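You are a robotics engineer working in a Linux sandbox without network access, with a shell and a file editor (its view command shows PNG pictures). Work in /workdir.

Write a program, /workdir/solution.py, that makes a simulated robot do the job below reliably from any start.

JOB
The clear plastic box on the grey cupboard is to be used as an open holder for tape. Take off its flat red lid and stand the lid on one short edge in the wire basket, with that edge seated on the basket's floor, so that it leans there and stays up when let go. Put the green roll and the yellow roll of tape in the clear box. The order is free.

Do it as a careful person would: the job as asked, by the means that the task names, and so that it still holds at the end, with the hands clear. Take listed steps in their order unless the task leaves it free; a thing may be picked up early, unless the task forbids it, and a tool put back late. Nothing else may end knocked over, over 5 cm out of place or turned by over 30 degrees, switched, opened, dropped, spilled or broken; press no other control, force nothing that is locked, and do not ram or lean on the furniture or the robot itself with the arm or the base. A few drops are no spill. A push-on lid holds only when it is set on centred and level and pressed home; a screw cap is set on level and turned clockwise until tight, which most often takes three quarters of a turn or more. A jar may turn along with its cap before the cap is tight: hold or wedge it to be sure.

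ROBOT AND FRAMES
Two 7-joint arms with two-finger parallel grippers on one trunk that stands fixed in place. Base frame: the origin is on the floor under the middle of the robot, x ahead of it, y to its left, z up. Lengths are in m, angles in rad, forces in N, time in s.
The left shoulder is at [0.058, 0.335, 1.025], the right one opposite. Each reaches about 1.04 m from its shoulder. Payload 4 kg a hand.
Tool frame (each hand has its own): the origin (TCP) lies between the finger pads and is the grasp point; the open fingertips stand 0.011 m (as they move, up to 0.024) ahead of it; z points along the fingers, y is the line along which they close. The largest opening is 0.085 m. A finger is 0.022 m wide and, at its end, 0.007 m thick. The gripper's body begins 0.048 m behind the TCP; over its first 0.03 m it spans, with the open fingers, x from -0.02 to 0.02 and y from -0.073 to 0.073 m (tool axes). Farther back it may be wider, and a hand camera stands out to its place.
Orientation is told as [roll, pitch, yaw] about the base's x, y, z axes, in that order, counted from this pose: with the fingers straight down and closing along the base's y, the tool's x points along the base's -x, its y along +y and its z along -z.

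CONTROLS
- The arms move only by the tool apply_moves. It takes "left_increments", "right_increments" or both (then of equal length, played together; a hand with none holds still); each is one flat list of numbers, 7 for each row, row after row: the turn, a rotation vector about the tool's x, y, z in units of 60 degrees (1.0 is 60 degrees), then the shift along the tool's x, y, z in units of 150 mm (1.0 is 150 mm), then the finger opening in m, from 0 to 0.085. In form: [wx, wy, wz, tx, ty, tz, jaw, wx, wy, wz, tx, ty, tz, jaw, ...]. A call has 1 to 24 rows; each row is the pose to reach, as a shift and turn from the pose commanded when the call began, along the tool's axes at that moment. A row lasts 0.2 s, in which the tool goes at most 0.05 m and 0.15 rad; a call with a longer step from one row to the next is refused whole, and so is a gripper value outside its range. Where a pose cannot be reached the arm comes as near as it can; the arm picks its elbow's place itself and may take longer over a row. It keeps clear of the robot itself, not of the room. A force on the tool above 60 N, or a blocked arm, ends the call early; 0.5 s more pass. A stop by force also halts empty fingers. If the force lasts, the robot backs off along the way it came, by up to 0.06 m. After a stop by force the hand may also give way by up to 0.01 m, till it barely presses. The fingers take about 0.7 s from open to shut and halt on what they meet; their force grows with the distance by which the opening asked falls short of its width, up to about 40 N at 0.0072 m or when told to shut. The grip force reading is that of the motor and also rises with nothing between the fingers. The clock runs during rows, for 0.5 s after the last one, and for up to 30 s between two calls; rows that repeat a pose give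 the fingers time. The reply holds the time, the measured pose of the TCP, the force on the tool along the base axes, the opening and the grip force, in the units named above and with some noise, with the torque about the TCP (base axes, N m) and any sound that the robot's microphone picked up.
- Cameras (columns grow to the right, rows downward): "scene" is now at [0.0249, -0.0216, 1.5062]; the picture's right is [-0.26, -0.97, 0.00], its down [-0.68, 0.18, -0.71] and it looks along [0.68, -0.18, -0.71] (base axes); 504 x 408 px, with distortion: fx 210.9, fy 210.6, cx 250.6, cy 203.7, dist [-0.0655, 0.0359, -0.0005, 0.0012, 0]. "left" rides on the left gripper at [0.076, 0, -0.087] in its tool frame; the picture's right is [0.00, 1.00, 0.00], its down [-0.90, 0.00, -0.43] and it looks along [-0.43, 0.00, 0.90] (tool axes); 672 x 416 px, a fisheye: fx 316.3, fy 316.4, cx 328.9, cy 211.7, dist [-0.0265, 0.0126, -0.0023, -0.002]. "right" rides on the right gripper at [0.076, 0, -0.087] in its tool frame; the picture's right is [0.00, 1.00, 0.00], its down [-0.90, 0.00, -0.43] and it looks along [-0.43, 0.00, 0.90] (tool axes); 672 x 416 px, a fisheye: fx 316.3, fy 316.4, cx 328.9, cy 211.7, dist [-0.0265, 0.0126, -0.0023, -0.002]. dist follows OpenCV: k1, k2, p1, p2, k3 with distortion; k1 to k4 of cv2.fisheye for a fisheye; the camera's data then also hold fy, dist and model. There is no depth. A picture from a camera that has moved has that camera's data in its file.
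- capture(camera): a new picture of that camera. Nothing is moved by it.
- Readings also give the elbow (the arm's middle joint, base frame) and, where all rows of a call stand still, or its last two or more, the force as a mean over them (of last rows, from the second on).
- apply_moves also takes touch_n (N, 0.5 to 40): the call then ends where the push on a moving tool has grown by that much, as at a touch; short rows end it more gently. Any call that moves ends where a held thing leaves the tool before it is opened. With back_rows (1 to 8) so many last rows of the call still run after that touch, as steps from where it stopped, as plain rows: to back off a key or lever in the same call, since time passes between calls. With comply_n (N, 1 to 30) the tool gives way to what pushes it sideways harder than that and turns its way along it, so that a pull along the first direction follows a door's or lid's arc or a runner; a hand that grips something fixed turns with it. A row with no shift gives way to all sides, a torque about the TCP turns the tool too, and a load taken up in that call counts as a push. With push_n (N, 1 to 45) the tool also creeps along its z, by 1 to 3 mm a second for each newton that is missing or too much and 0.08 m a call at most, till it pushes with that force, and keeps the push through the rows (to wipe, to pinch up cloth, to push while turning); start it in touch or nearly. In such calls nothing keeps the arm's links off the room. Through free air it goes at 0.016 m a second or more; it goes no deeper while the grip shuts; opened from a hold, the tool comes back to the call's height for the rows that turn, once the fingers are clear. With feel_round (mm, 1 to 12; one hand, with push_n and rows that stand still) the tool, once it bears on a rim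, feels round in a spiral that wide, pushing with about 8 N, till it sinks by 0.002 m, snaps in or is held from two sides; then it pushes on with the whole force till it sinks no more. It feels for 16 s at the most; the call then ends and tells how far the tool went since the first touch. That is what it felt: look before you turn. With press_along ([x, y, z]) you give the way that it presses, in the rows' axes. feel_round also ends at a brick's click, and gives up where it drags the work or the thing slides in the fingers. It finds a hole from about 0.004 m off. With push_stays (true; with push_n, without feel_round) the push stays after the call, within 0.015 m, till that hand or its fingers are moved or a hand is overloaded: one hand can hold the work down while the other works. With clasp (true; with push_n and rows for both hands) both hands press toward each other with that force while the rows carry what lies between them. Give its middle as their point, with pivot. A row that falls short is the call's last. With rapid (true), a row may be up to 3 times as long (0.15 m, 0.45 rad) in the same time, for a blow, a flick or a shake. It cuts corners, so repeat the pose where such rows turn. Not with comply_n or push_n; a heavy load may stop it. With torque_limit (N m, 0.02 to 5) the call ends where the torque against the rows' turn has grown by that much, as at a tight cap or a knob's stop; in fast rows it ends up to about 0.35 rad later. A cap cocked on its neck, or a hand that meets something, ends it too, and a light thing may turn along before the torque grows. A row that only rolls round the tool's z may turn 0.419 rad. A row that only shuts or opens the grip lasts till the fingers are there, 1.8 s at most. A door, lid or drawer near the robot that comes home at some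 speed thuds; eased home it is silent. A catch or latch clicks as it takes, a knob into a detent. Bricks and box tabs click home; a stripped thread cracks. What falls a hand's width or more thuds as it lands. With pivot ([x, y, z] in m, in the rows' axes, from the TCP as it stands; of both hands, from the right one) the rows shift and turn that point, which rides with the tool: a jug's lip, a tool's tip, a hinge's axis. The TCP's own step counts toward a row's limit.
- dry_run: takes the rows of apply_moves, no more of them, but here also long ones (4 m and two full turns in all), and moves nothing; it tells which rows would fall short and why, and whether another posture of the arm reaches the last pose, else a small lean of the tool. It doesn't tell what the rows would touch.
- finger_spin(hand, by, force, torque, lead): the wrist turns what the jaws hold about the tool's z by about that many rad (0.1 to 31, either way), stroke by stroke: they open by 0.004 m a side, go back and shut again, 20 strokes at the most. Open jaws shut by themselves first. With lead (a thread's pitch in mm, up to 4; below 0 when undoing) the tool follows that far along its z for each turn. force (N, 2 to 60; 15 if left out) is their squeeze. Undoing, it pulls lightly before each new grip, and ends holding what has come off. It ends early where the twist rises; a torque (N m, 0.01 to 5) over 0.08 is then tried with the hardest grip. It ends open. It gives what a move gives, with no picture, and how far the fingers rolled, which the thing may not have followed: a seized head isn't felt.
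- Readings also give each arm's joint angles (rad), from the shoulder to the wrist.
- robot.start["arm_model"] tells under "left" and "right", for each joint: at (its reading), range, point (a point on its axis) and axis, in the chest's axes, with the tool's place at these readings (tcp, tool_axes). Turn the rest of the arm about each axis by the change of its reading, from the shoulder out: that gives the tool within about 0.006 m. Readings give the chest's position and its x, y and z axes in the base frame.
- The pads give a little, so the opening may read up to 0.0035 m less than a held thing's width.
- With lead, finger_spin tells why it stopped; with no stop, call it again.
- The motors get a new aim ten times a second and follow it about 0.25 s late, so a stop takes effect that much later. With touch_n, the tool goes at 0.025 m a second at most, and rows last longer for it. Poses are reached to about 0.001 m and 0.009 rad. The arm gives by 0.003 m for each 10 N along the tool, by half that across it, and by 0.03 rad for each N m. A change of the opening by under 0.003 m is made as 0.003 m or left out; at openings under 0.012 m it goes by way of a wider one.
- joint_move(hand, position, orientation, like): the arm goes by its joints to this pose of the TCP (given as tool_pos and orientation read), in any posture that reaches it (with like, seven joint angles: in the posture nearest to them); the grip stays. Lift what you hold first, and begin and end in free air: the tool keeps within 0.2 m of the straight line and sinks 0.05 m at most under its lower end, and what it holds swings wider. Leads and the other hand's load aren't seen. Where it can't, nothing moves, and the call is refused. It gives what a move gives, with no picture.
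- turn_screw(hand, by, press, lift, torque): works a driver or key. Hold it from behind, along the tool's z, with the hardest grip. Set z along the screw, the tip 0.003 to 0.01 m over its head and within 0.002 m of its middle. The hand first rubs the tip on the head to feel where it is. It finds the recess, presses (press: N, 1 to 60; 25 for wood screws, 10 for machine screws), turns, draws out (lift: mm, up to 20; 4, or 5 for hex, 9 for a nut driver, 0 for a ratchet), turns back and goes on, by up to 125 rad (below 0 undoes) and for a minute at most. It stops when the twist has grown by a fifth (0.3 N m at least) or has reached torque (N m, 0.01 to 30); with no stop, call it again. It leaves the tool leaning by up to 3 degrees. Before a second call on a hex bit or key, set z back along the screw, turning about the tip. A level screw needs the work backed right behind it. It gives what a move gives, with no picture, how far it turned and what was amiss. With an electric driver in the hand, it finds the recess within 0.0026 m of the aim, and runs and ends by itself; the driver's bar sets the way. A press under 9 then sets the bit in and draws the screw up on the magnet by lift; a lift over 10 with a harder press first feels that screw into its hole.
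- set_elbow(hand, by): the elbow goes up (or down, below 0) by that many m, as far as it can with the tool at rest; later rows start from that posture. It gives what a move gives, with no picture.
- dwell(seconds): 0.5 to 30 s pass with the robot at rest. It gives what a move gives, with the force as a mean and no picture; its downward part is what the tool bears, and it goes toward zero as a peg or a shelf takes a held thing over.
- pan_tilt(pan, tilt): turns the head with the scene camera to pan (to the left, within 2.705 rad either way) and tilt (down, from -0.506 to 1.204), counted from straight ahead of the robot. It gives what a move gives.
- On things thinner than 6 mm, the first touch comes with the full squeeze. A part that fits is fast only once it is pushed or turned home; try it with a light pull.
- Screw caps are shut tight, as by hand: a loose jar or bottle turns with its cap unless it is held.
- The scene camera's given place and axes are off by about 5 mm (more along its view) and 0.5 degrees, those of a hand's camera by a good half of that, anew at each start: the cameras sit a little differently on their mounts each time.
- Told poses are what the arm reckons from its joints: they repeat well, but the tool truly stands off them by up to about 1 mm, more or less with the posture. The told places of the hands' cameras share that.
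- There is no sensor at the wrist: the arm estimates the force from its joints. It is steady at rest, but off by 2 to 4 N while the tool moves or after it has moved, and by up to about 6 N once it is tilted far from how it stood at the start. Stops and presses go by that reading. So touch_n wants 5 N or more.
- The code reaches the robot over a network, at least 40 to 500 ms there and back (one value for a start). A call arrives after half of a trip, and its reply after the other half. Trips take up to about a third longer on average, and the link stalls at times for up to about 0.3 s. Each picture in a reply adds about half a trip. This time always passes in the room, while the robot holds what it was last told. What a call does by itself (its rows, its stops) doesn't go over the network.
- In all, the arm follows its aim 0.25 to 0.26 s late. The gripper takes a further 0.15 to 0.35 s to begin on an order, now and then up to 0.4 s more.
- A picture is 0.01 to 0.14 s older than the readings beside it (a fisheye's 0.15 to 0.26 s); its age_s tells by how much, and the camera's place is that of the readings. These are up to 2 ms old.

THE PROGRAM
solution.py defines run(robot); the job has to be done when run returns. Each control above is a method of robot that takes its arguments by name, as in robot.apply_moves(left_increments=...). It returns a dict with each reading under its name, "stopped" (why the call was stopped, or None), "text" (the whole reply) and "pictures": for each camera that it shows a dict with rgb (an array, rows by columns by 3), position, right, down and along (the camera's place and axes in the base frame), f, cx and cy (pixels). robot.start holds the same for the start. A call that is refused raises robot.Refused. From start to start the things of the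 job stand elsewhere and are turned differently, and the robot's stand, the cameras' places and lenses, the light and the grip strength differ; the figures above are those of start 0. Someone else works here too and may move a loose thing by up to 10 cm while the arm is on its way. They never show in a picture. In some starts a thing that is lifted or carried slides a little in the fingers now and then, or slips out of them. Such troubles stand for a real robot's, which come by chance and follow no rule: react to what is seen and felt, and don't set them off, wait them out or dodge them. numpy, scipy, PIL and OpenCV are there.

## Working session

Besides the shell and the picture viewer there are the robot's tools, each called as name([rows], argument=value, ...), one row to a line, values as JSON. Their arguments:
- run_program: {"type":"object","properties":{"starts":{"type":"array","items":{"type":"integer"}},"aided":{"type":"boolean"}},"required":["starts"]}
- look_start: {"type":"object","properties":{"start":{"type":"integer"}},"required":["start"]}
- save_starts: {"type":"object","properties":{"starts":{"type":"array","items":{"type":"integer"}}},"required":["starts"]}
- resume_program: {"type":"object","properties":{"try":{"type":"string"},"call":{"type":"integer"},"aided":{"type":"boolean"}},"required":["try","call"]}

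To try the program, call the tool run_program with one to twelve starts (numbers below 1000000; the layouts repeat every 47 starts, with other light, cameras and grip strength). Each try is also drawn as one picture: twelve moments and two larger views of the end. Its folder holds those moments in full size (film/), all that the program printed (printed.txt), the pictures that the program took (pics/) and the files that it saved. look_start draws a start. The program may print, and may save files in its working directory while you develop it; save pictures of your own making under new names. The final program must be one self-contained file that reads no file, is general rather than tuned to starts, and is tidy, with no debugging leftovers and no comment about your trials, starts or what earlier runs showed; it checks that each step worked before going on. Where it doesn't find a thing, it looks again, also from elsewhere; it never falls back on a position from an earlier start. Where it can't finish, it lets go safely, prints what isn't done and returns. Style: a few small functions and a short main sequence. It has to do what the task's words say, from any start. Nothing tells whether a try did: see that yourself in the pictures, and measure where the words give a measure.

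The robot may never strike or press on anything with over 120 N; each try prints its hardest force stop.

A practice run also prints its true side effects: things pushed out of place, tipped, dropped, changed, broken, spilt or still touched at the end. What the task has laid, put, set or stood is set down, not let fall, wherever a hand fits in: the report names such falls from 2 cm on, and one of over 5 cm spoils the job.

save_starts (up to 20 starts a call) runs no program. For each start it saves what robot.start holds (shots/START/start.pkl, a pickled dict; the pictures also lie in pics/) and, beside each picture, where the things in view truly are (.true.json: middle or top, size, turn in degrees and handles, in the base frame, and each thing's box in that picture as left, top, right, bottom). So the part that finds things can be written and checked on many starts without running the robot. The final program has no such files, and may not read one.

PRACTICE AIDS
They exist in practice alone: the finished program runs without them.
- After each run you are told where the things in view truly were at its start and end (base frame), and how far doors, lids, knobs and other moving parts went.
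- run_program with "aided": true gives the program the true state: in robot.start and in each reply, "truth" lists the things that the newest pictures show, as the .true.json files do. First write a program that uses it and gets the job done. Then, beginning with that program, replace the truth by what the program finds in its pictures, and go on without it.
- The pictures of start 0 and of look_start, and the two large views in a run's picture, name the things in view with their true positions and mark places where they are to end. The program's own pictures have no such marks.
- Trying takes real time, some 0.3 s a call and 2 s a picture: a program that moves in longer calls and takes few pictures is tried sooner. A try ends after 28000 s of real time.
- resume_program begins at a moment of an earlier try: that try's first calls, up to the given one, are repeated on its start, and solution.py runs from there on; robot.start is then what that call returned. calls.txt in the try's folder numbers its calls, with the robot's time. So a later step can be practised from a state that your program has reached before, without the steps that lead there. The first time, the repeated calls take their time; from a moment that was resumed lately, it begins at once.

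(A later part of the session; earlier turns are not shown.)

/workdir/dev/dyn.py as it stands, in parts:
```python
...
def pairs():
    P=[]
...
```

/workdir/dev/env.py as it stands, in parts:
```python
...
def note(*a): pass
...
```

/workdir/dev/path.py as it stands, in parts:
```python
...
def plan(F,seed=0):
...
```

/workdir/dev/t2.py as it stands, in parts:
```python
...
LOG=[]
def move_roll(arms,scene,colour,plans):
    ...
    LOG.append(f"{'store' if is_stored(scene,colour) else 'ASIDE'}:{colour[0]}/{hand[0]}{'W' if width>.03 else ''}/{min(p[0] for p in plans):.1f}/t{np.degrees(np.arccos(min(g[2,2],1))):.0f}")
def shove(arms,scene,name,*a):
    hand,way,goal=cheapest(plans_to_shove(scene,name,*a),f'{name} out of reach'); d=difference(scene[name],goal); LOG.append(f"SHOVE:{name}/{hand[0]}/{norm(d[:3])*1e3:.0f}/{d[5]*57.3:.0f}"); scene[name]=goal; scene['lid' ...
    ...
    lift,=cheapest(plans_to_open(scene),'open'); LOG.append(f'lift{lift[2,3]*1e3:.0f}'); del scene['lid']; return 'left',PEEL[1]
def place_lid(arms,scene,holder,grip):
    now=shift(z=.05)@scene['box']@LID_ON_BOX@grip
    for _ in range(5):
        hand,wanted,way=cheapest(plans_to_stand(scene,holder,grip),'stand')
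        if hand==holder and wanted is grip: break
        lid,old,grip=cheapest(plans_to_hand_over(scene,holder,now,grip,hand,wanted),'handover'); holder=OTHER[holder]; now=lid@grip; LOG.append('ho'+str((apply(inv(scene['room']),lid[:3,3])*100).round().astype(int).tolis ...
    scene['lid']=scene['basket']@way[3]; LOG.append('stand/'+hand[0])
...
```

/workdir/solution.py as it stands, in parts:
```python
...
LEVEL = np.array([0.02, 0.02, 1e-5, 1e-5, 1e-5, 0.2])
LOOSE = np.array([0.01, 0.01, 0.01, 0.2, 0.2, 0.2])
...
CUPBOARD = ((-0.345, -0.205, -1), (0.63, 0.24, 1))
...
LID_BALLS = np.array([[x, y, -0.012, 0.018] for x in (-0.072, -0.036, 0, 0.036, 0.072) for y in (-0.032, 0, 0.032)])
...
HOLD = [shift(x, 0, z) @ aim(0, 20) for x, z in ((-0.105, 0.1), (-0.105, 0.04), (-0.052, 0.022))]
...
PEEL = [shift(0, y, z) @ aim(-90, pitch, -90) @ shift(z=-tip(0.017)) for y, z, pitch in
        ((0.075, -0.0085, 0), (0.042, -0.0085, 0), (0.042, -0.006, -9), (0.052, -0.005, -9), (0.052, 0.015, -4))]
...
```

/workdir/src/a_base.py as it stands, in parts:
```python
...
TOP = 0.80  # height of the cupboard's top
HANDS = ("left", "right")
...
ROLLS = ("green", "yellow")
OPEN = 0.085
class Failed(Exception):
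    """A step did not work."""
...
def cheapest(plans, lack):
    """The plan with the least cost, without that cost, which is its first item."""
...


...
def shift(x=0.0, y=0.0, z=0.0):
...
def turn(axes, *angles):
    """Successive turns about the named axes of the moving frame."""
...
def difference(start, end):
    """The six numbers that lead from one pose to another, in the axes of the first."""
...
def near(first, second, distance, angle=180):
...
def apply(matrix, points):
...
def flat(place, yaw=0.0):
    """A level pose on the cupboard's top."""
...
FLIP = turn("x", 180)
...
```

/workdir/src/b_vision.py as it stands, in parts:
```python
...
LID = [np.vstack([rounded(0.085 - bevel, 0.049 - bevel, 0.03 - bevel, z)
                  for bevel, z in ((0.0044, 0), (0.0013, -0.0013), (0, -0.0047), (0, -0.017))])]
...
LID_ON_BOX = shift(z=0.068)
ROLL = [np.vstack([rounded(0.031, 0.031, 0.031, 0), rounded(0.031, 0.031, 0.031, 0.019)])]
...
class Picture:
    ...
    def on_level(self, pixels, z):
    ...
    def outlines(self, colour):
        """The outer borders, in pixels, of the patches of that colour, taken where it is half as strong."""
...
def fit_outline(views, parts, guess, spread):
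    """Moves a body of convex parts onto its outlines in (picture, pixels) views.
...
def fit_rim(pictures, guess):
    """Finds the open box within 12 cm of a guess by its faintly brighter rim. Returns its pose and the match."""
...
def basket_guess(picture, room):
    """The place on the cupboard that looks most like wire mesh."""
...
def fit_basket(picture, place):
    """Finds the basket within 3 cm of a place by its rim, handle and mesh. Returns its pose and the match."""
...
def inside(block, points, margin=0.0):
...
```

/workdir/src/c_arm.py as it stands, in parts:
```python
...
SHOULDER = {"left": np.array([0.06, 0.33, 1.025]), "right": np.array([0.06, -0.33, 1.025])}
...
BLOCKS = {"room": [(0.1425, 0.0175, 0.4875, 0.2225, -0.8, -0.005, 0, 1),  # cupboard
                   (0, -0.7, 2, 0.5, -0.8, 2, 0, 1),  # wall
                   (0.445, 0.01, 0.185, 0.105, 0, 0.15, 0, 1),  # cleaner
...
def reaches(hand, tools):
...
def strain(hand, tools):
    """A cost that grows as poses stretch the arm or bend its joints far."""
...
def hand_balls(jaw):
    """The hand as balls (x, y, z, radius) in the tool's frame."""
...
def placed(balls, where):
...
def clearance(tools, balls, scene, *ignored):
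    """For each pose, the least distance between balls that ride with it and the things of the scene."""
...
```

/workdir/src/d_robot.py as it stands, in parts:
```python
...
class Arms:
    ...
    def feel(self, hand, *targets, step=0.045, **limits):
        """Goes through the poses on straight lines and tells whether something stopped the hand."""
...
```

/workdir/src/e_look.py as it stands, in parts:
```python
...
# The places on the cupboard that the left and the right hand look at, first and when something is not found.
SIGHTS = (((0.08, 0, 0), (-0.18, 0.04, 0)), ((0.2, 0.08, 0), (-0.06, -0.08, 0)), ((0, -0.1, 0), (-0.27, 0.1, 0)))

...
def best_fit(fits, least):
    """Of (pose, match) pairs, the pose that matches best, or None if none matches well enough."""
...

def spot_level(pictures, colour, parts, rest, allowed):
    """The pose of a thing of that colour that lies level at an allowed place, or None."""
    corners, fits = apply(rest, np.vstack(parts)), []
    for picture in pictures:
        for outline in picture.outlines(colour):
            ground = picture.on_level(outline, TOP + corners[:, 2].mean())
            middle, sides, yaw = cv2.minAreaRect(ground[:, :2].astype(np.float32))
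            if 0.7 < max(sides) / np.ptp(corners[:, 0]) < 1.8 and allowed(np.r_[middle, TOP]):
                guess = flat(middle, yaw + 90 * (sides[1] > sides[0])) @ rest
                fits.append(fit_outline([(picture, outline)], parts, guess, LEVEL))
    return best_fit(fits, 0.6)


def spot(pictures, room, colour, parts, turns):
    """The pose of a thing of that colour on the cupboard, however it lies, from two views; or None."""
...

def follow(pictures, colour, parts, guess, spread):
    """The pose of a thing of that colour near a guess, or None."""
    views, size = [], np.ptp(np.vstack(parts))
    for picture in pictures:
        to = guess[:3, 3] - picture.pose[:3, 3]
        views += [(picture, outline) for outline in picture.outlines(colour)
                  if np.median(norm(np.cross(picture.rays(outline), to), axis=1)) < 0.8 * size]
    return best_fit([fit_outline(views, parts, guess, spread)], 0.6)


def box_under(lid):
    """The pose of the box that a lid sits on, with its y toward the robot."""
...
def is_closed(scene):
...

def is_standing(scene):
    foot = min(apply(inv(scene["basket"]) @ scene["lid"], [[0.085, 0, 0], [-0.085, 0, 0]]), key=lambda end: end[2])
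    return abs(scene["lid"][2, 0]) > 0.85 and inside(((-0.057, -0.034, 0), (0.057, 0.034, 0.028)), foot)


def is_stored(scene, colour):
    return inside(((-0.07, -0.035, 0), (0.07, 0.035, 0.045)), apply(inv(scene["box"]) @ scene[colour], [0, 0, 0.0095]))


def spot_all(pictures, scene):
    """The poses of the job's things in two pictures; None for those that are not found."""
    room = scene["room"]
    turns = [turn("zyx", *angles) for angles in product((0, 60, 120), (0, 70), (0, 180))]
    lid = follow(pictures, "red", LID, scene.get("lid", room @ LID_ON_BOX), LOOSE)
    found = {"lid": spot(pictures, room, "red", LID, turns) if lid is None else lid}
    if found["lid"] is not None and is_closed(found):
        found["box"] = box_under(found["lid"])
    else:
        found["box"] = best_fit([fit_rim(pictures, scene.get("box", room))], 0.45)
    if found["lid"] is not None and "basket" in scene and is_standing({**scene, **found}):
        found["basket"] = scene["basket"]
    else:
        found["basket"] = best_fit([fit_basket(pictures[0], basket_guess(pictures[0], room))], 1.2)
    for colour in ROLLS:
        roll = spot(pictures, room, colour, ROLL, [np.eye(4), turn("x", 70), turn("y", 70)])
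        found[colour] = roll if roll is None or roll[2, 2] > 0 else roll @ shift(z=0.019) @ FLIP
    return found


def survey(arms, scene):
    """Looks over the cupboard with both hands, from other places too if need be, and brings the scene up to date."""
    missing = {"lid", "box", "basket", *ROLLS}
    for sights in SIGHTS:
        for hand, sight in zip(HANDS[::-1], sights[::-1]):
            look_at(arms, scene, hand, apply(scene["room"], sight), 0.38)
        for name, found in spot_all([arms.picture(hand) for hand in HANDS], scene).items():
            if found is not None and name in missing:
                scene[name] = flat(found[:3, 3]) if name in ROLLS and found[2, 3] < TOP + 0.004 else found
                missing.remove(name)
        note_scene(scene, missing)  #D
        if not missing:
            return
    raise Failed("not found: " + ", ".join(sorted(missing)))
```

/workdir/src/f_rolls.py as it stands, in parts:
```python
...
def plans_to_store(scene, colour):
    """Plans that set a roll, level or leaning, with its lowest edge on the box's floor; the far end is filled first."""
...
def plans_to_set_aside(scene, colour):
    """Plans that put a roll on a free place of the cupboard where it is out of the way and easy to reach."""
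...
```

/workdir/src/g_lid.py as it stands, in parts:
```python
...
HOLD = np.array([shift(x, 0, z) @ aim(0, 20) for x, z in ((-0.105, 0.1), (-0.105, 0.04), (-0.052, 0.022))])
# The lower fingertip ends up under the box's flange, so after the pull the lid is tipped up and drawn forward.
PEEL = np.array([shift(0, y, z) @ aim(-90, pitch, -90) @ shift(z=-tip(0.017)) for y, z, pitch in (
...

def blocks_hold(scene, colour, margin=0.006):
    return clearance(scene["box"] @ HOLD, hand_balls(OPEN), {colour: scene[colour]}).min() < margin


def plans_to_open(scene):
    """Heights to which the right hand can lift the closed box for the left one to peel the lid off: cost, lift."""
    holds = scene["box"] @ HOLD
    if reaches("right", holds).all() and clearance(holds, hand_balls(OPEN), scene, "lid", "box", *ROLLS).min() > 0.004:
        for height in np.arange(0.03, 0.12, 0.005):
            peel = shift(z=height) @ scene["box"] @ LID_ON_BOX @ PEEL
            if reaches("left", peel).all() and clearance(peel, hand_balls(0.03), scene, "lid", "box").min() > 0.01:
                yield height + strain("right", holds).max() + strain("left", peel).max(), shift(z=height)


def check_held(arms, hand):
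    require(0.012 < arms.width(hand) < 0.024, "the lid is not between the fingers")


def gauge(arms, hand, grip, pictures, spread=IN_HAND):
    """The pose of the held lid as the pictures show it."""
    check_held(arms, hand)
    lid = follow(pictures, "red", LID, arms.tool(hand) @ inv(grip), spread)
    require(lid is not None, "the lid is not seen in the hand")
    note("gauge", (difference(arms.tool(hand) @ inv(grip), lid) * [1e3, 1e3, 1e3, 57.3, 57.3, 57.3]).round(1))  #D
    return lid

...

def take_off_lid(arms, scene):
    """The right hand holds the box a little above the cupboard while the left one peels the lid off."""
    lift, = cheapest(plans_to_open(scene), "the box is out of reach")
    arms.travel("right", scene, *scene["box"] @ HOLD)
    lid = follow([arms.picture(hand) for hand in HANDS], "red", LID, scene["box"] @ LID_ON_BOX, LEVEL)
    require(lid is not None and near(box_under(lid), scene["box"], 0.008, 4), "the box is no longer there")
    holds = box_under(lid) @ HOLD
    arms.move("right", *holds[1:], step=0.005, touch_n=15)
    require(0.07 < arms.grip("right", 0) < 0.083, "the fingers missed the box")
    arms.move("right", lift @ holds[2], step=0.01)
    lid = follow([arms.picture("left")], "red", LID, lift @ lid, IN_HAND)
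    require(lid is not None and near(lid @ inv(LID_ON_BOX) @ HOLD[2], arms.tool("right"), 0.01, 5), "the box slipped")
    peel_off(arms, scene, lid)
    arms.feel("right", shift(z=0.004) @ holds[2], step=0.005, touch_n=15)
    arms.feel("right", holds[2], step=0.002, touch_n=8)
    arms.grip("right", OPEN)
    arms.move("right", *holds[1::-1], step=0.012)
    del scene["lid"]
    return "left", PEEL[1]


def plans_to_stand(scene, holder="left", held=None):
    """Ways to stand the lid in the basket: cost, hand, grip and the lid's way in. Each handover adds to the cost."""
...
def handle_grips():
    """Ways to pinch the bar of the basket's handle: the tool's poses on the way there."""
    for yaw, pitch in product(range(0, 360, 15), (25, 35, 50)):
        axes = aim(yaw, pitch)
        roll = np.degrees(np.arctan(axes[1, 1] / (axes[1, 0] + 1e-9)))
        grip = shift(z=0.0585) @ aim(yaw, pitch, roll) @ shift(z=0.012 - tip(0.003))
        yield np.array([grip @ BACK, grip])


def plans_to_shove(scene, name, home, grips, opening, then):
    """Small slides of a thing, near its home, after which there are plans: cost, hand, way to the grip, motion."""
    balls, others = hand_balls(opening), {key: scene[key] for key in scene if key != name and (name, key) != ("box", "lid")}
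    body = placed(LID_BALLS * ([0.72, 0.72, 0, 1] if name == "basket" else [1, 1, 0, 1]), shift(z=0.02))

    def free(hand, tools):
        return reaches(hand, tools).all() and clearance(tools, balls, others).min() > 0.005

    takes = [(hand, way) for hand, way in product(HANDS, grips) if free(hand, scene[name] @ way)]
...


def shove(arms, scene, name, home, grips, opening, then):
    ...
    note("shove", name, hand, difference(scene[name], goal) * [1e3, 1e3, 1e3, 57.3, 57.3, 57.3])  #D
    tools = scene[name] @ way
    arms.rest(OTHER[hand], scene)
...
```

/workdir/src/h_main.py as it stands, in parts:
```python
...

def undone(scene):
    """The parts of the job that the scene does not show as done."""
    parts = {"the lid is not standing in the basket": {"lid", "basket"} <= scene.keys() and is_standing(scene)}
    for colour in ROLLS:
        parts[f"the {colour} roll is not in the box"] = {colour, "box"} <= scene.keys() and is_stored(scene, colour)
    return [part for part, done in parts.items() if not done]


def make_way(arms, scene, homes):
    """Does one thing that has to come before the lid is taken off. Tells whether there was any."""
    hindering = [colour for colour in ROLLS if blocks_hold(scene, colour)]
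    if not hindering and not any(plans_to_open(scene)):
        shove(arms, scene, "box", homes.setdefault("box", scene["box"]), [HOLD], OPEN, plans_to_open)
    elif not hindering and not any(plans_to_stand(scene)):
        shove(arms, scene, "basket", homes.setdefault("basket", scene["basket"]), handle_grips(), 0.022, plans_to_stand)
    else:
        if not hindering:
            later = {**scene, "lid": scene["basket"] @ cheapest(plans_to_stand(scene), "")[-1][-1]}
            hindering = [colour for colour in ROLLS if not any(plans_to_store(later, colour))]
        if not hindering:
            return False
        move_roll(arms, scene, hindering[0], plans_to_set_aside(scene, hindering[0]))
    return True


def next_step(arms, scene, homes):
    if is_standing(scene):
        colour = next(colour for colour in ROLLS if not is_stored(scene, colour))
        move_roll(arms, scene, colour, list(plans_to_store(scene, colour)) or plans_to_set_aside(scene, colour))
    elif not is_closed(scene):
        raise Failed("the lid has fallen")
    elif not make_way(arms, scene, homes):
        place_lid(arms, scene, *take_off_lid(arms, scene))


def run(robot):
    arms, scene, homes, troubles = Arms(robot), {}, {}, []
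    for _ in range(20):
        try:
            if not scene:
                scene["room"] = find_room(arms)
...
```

View /workdir/m.png

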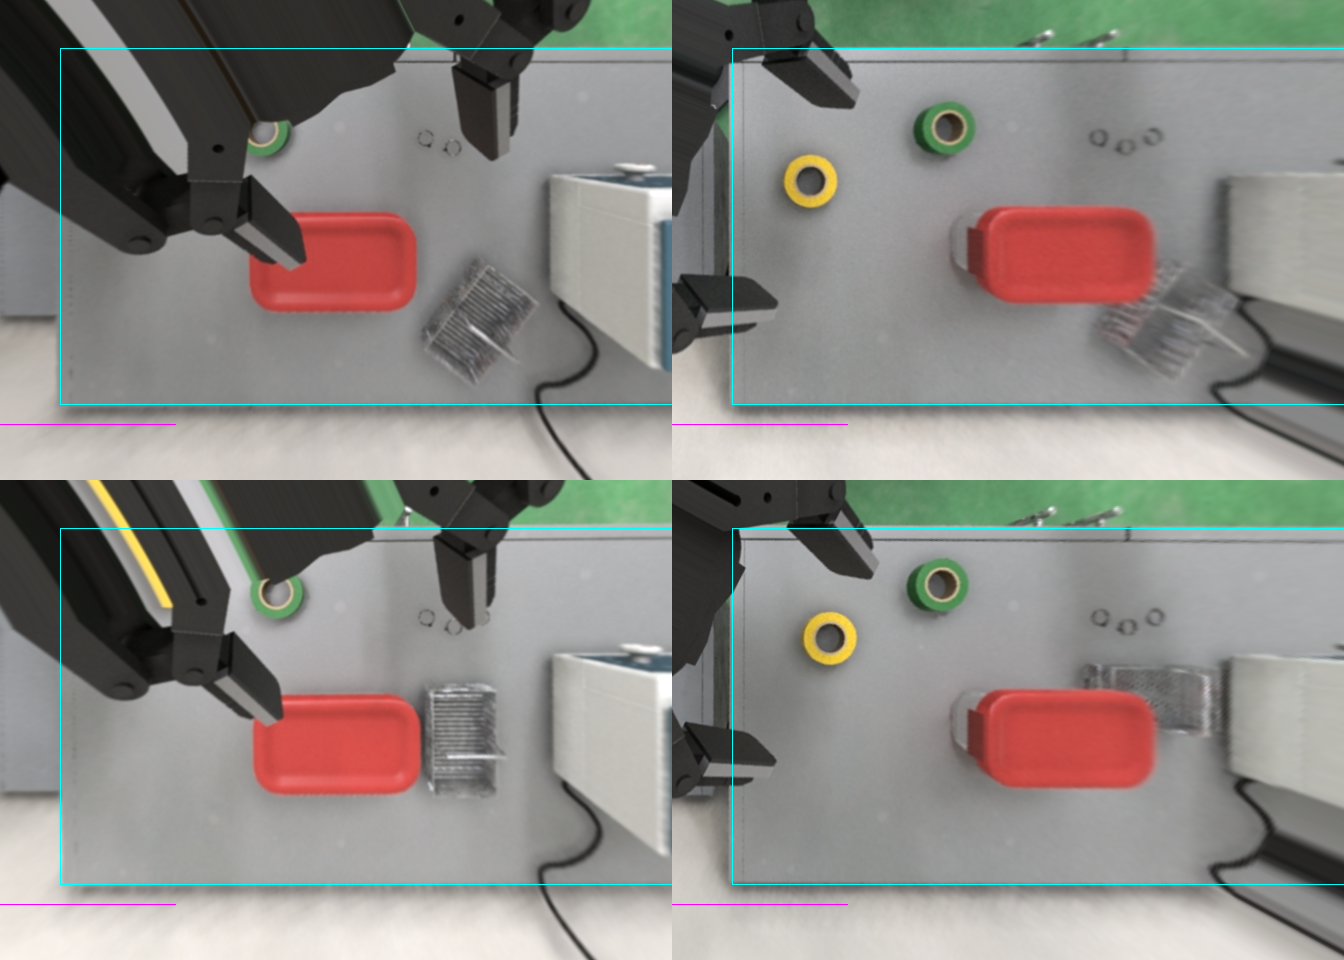

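```bash
cd /workdir && python - <<'E'
def sub(f,*pairs):
    p=f'/workdir/{f}.py'; s=open(p).read()
    for a,b in zip(pairs[::2],pairs[1::2]):
        assert s.count(a)==1,(f,a,s.count(a)); s=s.replace(a,b)
    open(p,'w').write(s)
def block(f,start,end,new):
    p=f'/workdir/{f}.py'; s=open(p).read(); a=s.index(start); b=s.index(end,a+1) if end else len(s); open(p,'w').write(s[:a]+new+s[b:])
import inspect
open('/workdir/dev/ed.py','w').write('''def sub(f,*pairs):
    p=f'/workdir/{f}.py'; s=open(p).read()
    for a,b in zip(pairs[::2],pairs[1::2]):
        assert s.count(a)==1,(f,a,s.count(a)); s=s.replace(a,b)
    open(p,'w').write(s)
def block(f,start,end,new):
    p=f'/workdir/{f}.py'; s=open(p).read(); a=s.index(start); b=s.index(end,a+1) if end else len(s); open(p,'w').write(s[:a]+new+s[b:])
''')
sub('src/c_arm','(0, -0.7, 2, 0.5,','(0, -0.72, 2, 0.5,')
block('src/e_look','def spot_level','def follow','''def spot(pictures, colour, parts, rests, spread, allowed, least=0.8):
    """The pose of a thing of that colour that lies about as in one of the rests, at an allowed place; or None."""
    corners, fits = np.vstack(parts), []
    for picture in pictures:
        for outline, rest in product(picture.outlines(colour), rests):
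            ground = picture.on_level(outline, TOP + apply(rest, corners)[:, 2].mean())
            middle, sides, yaw = cv2.minAreaRect(ground[:, :2].astype(np.float32))
            if 0.6 < max(sides) / np.ptp(corners[:, 0]) < 2 and allowed(np.r_[middle, TOP]):
                guess = flat(middle, yaw + 90 * (sides[1] > sides[0])) @ rest
                fits.append(fit_outline([(picture, outline)], parts, guess, spread))
    return best_fit(fits, least)


''')
block('src/e_look','def spot_all','def survey','''def spot_anyhow(pictures, room, colour, parts, rests, poses):
    """Looks on the cupboard for a thing that lies level in one of its rests, or else from any of the poses."""
    def allowed(place):
        return inside(CUPBOARD, apply(inv(room), place), 0.02)

    found = spot(pictures, colour, parts, rests, LEVEL, allowed)
    if found is not None:
        return found
    found = spot(pictures, colour, parts, poses, ANYHOW, allowed, 0.5)
    return found if found is None else follow(pictures, colour, parts, found, ANYHOW)


def spot_all(pictures, scene):
    """The poses of the job's things in the pictures; None for those that are not found."""
    room, found = scene["room"], {}
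    for colour in ROLLS:
        poses = [shift(z=0.03) @ turn("x", angle) for angle in (0, 60, -60)]
        roll = spot_anyhow(pictures, room, colour, ROLL, [np.eye(4)], poses)
        found[colour] = roll if roll is None or roll[2, 2] > 0 else roll @ shift(z=0.019) @ FLIP
    lid = follow(pictures, "red", LID, scene["lid"], LOOSE) if is_standing(scene) else None
    if lid is not None and is_standing({**scene, "lid": lid}):
        basket = scene["basket"]
    else:
        poses = [shift(z=0.045) @ turn("yx", *angles) for angles in product((25, -25), (20, -20, 160, 200))]
        lid = spot_anyhow(pictures, room, "red", LID, [LID_ON_BOX, shift(z=0.027), FLIP], poses)
        basket = best_fit([fit_basket(pictures[0], basket_guess(pictures[0], room))], 1.2)
    closed = lid is not None and is_closed({"lid": lid})
    box = box_under(lid) if closed else best_fit([fit_rim(pictures, scene.get("box", room))], 0.45)
    return {**found, "lid": lid, "basket": basket, "box": box}


''')
sub('src/e_look','''def is_standing(scene):
''','''def is_standing(scene):
    if "lid" not in scene or "basket" not in scene:
        return False
''','''    return inside(((-0.07, -0.035, 0), (0.07, 0.035, 0.045)), apply(inv(scene["box"]) @ scene[colour], [0, 0, 0.0095]))''',
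'''    return colour in scene and "box" in scene and inside(
        ((-0.07, -0.035, 0), (0.07, 0.035, 0.045)), apply(inv(scene["box"]) @ scene[colour], [0, 0, 0.0095]))''',
'SIGHTS = (((0.08, 0, 0), (-0.18, 0.04, 0)), ((0.2, 0.08, 0), (-0.06, -0.08, 0)), ((0, -0.1, 0), (-0.27, 0.1, 0)))',
'SIGHTS = (((0.07, 0.08, 0), (-0.24, 0.08, 0)), ((0.18, 0.16, 0), (-0.12, -0.06, 0)), ((0.04, -0.05, 0), (-0.3, 0.16, 0)))',
'''                scene[name] = flat(found[:3, 3]) if name in ROLLS and found[2, 3] < TOP + 0.004 else found
''','''                scene[name] = found
''')
block('src/g_lid','def blocks_hold','def check_held','''def blocks_hold(scene, colour, margin=0.006):
    holds = scene["box"] @ np.vstack([HOLD, NEARER @ HOLD])
    return clearance(holds, hand_balls(OPEN), {colour: scene[colour]}).min() < margin


def plans_to_open(scene):
    """The least lift of the closed box by the right hand at which the left one can peel the lid off: cost, lift."""
    holds = scene["box"] @ HOLD
    if reaches("right", holds).all() and clearance(holds, hand_balls(OPEN), scene, "lid", "box", *ROLLS).min() > 0.004:
        for height in np.arange(0.03, 0.12, 0.005):
            peel = shift(z=height) @ scene["box"] @ LID_ON_BOX @ PEEL
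            if reaches("left", peel).all() and clearance(peel, hand_balls(0.03), scene, "lid", "box").min() > 0.01:
                return [(height + strain("right", holds).max() + strain("left", peel).max(), shift(z=height))]
    return []


def place_for_box(scene, home):
    """Where the opened box is set down: a little nearer if it is so far off that a hand hardly gets into it."""
    nearer = scene["box"] @ NEARER
    far = min(norm(scene["box"][:2, 3] - SHOULDER[hand][:2]) for hand in HANDS) > 0.8
    free = clearance(nearer @ HOLD, hand_balls(OPEN), scene, "lid", "box").min() > 0.004
    return nearer if far and free and near(nearer, home, 0.04) else scene["box"]


''')
sub('src/g_lid','# The lower fingertip','NEARER = shift(-0.03)\n# The lower fingertip',
'def take_off_lid(arms, scene):','def take_off_lid(arms, scene, place):',
'''    arms.feel("right", shift(z=0.004) @ holds[2], step=0.005, touch_n=15)
''','''    scene["box"] = box_under(lid) @ inv(scene["box"]) @ place
    holds = scene["box"] @ inv(box_under(lid)) @ holds
    arms.feel("right", shift(z=0.004) @ holds[2], step=0.005, touch_n=15)
''',
'''    for yaw, pitch in product(range(0, 360, 15), (25, 35, 50)):''','''    for along, yaw, pitch in product((0.012, -0.012), range(0, 360, 10), (25, 32, 40, 50)):''',
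'grip = shift(z=0.0585)','grip = shift(0, along, 0.0585)')
block('src/g_lid','def plans_to_shove','    tools = scene[name] @ way','''def plans_to_shove(scene, name, home, then):
    """Small slides of a thing, near its home, after which there are plans: cost, name, hand, way, opening, goal."""
    ways, opening, size = ([HOLD], OPEN, 1) if name == "box" else (handle_grips(), 0.022, 0.72)
    others = {key: scene[key] for key in scene if key != name and (name, key) != ("box", "lid")}
    body = placed(LID_BALLS * [size, size, 0, 1], shift(z=0.02))

    def free(hand, tools):
        return reaches(hand, tools).all() and clearance(tools, hand_balls(opening), others).min() > 0.004

    takes = [(hand, way) for hand, way in product(HANDS, ways) if free(hand, scene[name] @ way)]
    for goal in (scene[name] @ shove for shove in SHOVES if takes):
        if near(goal, home, 0.038, 23) and clearance(goal[None], body, others)[0] > 0:
            costs = [plan[0] for plan in then({**others, name: goal, "lid": goal @ LID_ON_BOX} if name == "box" else {**scene, name: goal})]
            effort = norm(difference(home, goal) * [10, 10, 0, 0, 0, 1])
            for hand, way in takes if costs else []:
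                if free(hand, goal @ way):
                    yield min(costs) + effort + strain(hand, scene[name] @ way).max(), name, hand, way, opening, goal


def shove(arms, scene, homes, then):
    """Slides and turns the basket, or else the box, a little so that a step that had no plans gets some."""
    for name in ("basket", "box"):
        plans = list(plans_to_shove(scene, name, homes.get(name, scene[name]), then))
        if plans:
            break
    name, hand, way, opening, goal = cheapest(plans, "the next thing to take is out of reach")
    note("shove", name, hand, difference(scene[name], goal) * [1e3, 1e3, 1e3, 57.3, 57.3, 57.3])  #D
    homes.setdefault(name, scene[name])
''')
block('src/h_main','def undone','def run','''def undone(scene):
    """The parts of the job that the scene does not show as done."""
    rolls = [f"the {colour} roll is not in the box" for colour in ROLLS if not is_stored(scene, colour)]
    return rolls if is_standing(scene) else ["the lid is not standing in the basket", *rolls]


def set_aside(arms, scene, homes, colour):
    if any(plans_to_set_aside(scene, colour)):
        move_roll(arms, scene, colour, plans_to_set_aside(scene, colour))
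    else:
        shove(arms, scene, homes, lambda moved: plans_to_set_aside(moved, colour))


def open_box(arms, scene, homes):
    """Takes the lid to the basket, or does one thing that has to come before that."""
    for colour in ROLLS:
        if blocks_hold(scene, colour):
            return set_aside(arms, scene, homes, colour)
    for plans in (plans_to_open, plans_to_stand):
        if not any(plans(scene)):
            return shove(arms, scene, homes, plans)
    box = place_for_box(scene, homes.get("box", scene["box"]))
    way = cheapest(plans_to_stand(scene), "the basket is out of reach")[-1]
    for colour in ROLLS:
        if not any(plans_to_store({**scene, "box": box, "lid": scene["basket"] @ way[-1]}, colour)):
            return set_aside(arms, scene, homes, colour)
    return place_lid(arms, scene, *take_off_lid(arms, scene, box))


def next_step(arms, scene, homes):
    if is_standing(scene):
        colour = next(colour for colour in ROLLS if not is_stored(scene, colour))
        move_roll(arms, scene, colour, list(plans_to_store(scene, colour)) or plans_to_set_aside(scene, colour))
    elif is_closed(scene):
        open_box(arms, scene, homes)
    else:
        raise Failed("the lid has fallen")


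''')
block('dev/t2','def shove','def place_lid','''def shove(arms,scene,homes,then):
    for name in("basket","box"):
        plans=list(plans_to_shove(scene,name,homes.get(name,scene[name]),then))
        if plans: break
    name,hand,way,opening,goal=cheapest(plans,f'no shove for {then.__name__}'); homes.setdefault(name,scene[name]); d=difference(scene[name],goal); LOG.append(f"SHOVE:{name}/{hand[0]}/{norm(d[:3])*1e3:.0f}/{d[5]*57.3:.0f}"); scene[name]=goal; scene['lid']=scene['box']@LID_ON_BOX
def take_off_lid(arms,scene,place):
    lift,=cheapest(plans_to_open(scene),'open'); LOG.append(f'lift{lift[2,3]*1e3:.0f}'+'N'*(place is not scene['box'])); del scene['lid']; scene['box']=place; return 'left',PEEL[1]
''')
E
export OMP_NUM_THREADS=1; (python dev/t2.py $(seq 0 16) > /tmp/a.txt & python dev/t2.py $(seq 17 33) > /tmp/b.txt; wait); cat /tmp/a.txt /tmp/b.txt | sed 's/ho\[[^]]*\]/ho/g; s/store://g'
```

```text
0 1s lift45N ho stand/r g/r/-2.4/t20 y/r/-0.8/t14
1 4s ASIDE:y/l/-3.3/t0 SHOVE:box/l/18/-21 lift60 ho ho stand/l g/l/-2.8/t0 y/l/-1.5/t29
2 1s lift45 ho stand/r g/r/-2.6/t12 y/r/-1.3/t17
3 1s lift55N ho stand/r g/r/-2.5/t14 y/r/-1.4/t17
4 3s lift55N ho ho stand/l g/l/-2.2/t20 y/l/-0.8/t10
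5 1s ASIDE:y/r/-3.3/t0 lift55N ho stand/r g/r/-2.5/t14 y/r/-1.4/t17
6 2s ASIDE:g/r/-3.2/t0 lift45 ho stand/r g/r/-2.3/t25 y/l/-1.4/t14
7 1s lift45 ho stand/r g/r/-2.6/t12 y/r/-1.3/t17
8 3s lift55N ho ho stand/l g/l/-2.2/t20 y/l/0.7/t14
9 3s lift45 ho ho stand/l g/l/-2.0/t16 y/l/-1.4/t14
10 3s ASIDE:g/r/-3.2/t0 lift45N ho ho stand/l g/l/-2.2/t20 y/l/-0.8/t14
11 1s ASIDE:y/r/-3.2/t0 lift45 ho stand/r g/r/-1.9/t17 y/r/-1.1/t12
12 1s lift45 ho stand/r g/l/-2.5/t6 y/l/-1.1/t12
13 1s ASIDE:g/r/-3.2/t0 lift45 ho stand/r g/r/-2.6/t14 y/r/-1.4/t14
14 3s lift45N ho ho stand/l g/r/-2.6/t18 y/r/-1.3/t17
15 3s ASIDE:g/l/-3.3/t0 lift55 ho ho stand/l g/l/-2.5/t6 y/l/-1.0/t14
16 4s SHOVE:box/l/0/-21 ASIDE:g/l/-3.1/t0 lift50 ho ho stand/l g/l/-2.8/t0 y/l/-1.4/t14
17 1s ASIDE:y/l/-3.3/t0 lift45 ho stand/r g/r/-2.0/t16 y/r/-1.4/t14
18 1s lift45N ho stand/r g/r/-2.3/t25 y/r/-0.8/t14
19 3s ASIDE:g/r/-3.2/t0 lift45N ho ho stand/l g/r/-2.5/t20 y/r/-0.8/t14
20 1s lift100 ho stand/r g/r/-2.6/t18 y/r/-0.9/t14
21 1s lift45 ho stand/r g/l/-1.5/t29 y/r/-0.9/t12
22 5s SHOVE:box/r/35/21 ASIDE:g/lW/-2.2/t0 lift40 ho ho stand/l g/r/-2.2/t14 y/l/-1.4/t14
23 1s lift65 ho stand/r g/r/-2.6/t12 y/r/-1.4/t14
24 1s lift55 ho stand/r g/r/-2.6/t12 y/l/-1.4/t14
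25 1s ASIDE:y/r/-3.3/t0 lift55 ho stand/r g/r/-2.5/t14 y/r/-1.1/t12
26 3s lift55 ho ho stand/l g/r/-2.6/t18 y/r/-1.0/t17
27 1s ASIDE:y/r/-3.2/t0 lift100 ho stand/r g/l/-2.6/t14 y/l/-1.4/t14
28 1s ASIDE:y/r/-3.2/t0 lift45N ho stand/r g/r/-2.6/t12 y/r/-1.3/t17
29 1s ASIDE:y/r/-3.2/t0 lift55 ho stand/r g/r/-2.6/t14 y/r/-1.4/t14
30 3s lift45N ho ho stand/l g/r/-2.6/t12 y/r/-1.3/t17
31 1s ASIDE:y/r/-3.2/t0 lift45N ho stand/r g/r/-2.2/t29 y/r/-0.8/t14
32 1s lift45N ho stand/r g/l/-1.8/t24 y/r/-0.8/t14
33 1s lift45 ho stand/r g/l/-2.6/t14 y/l/-1.4/t14
```

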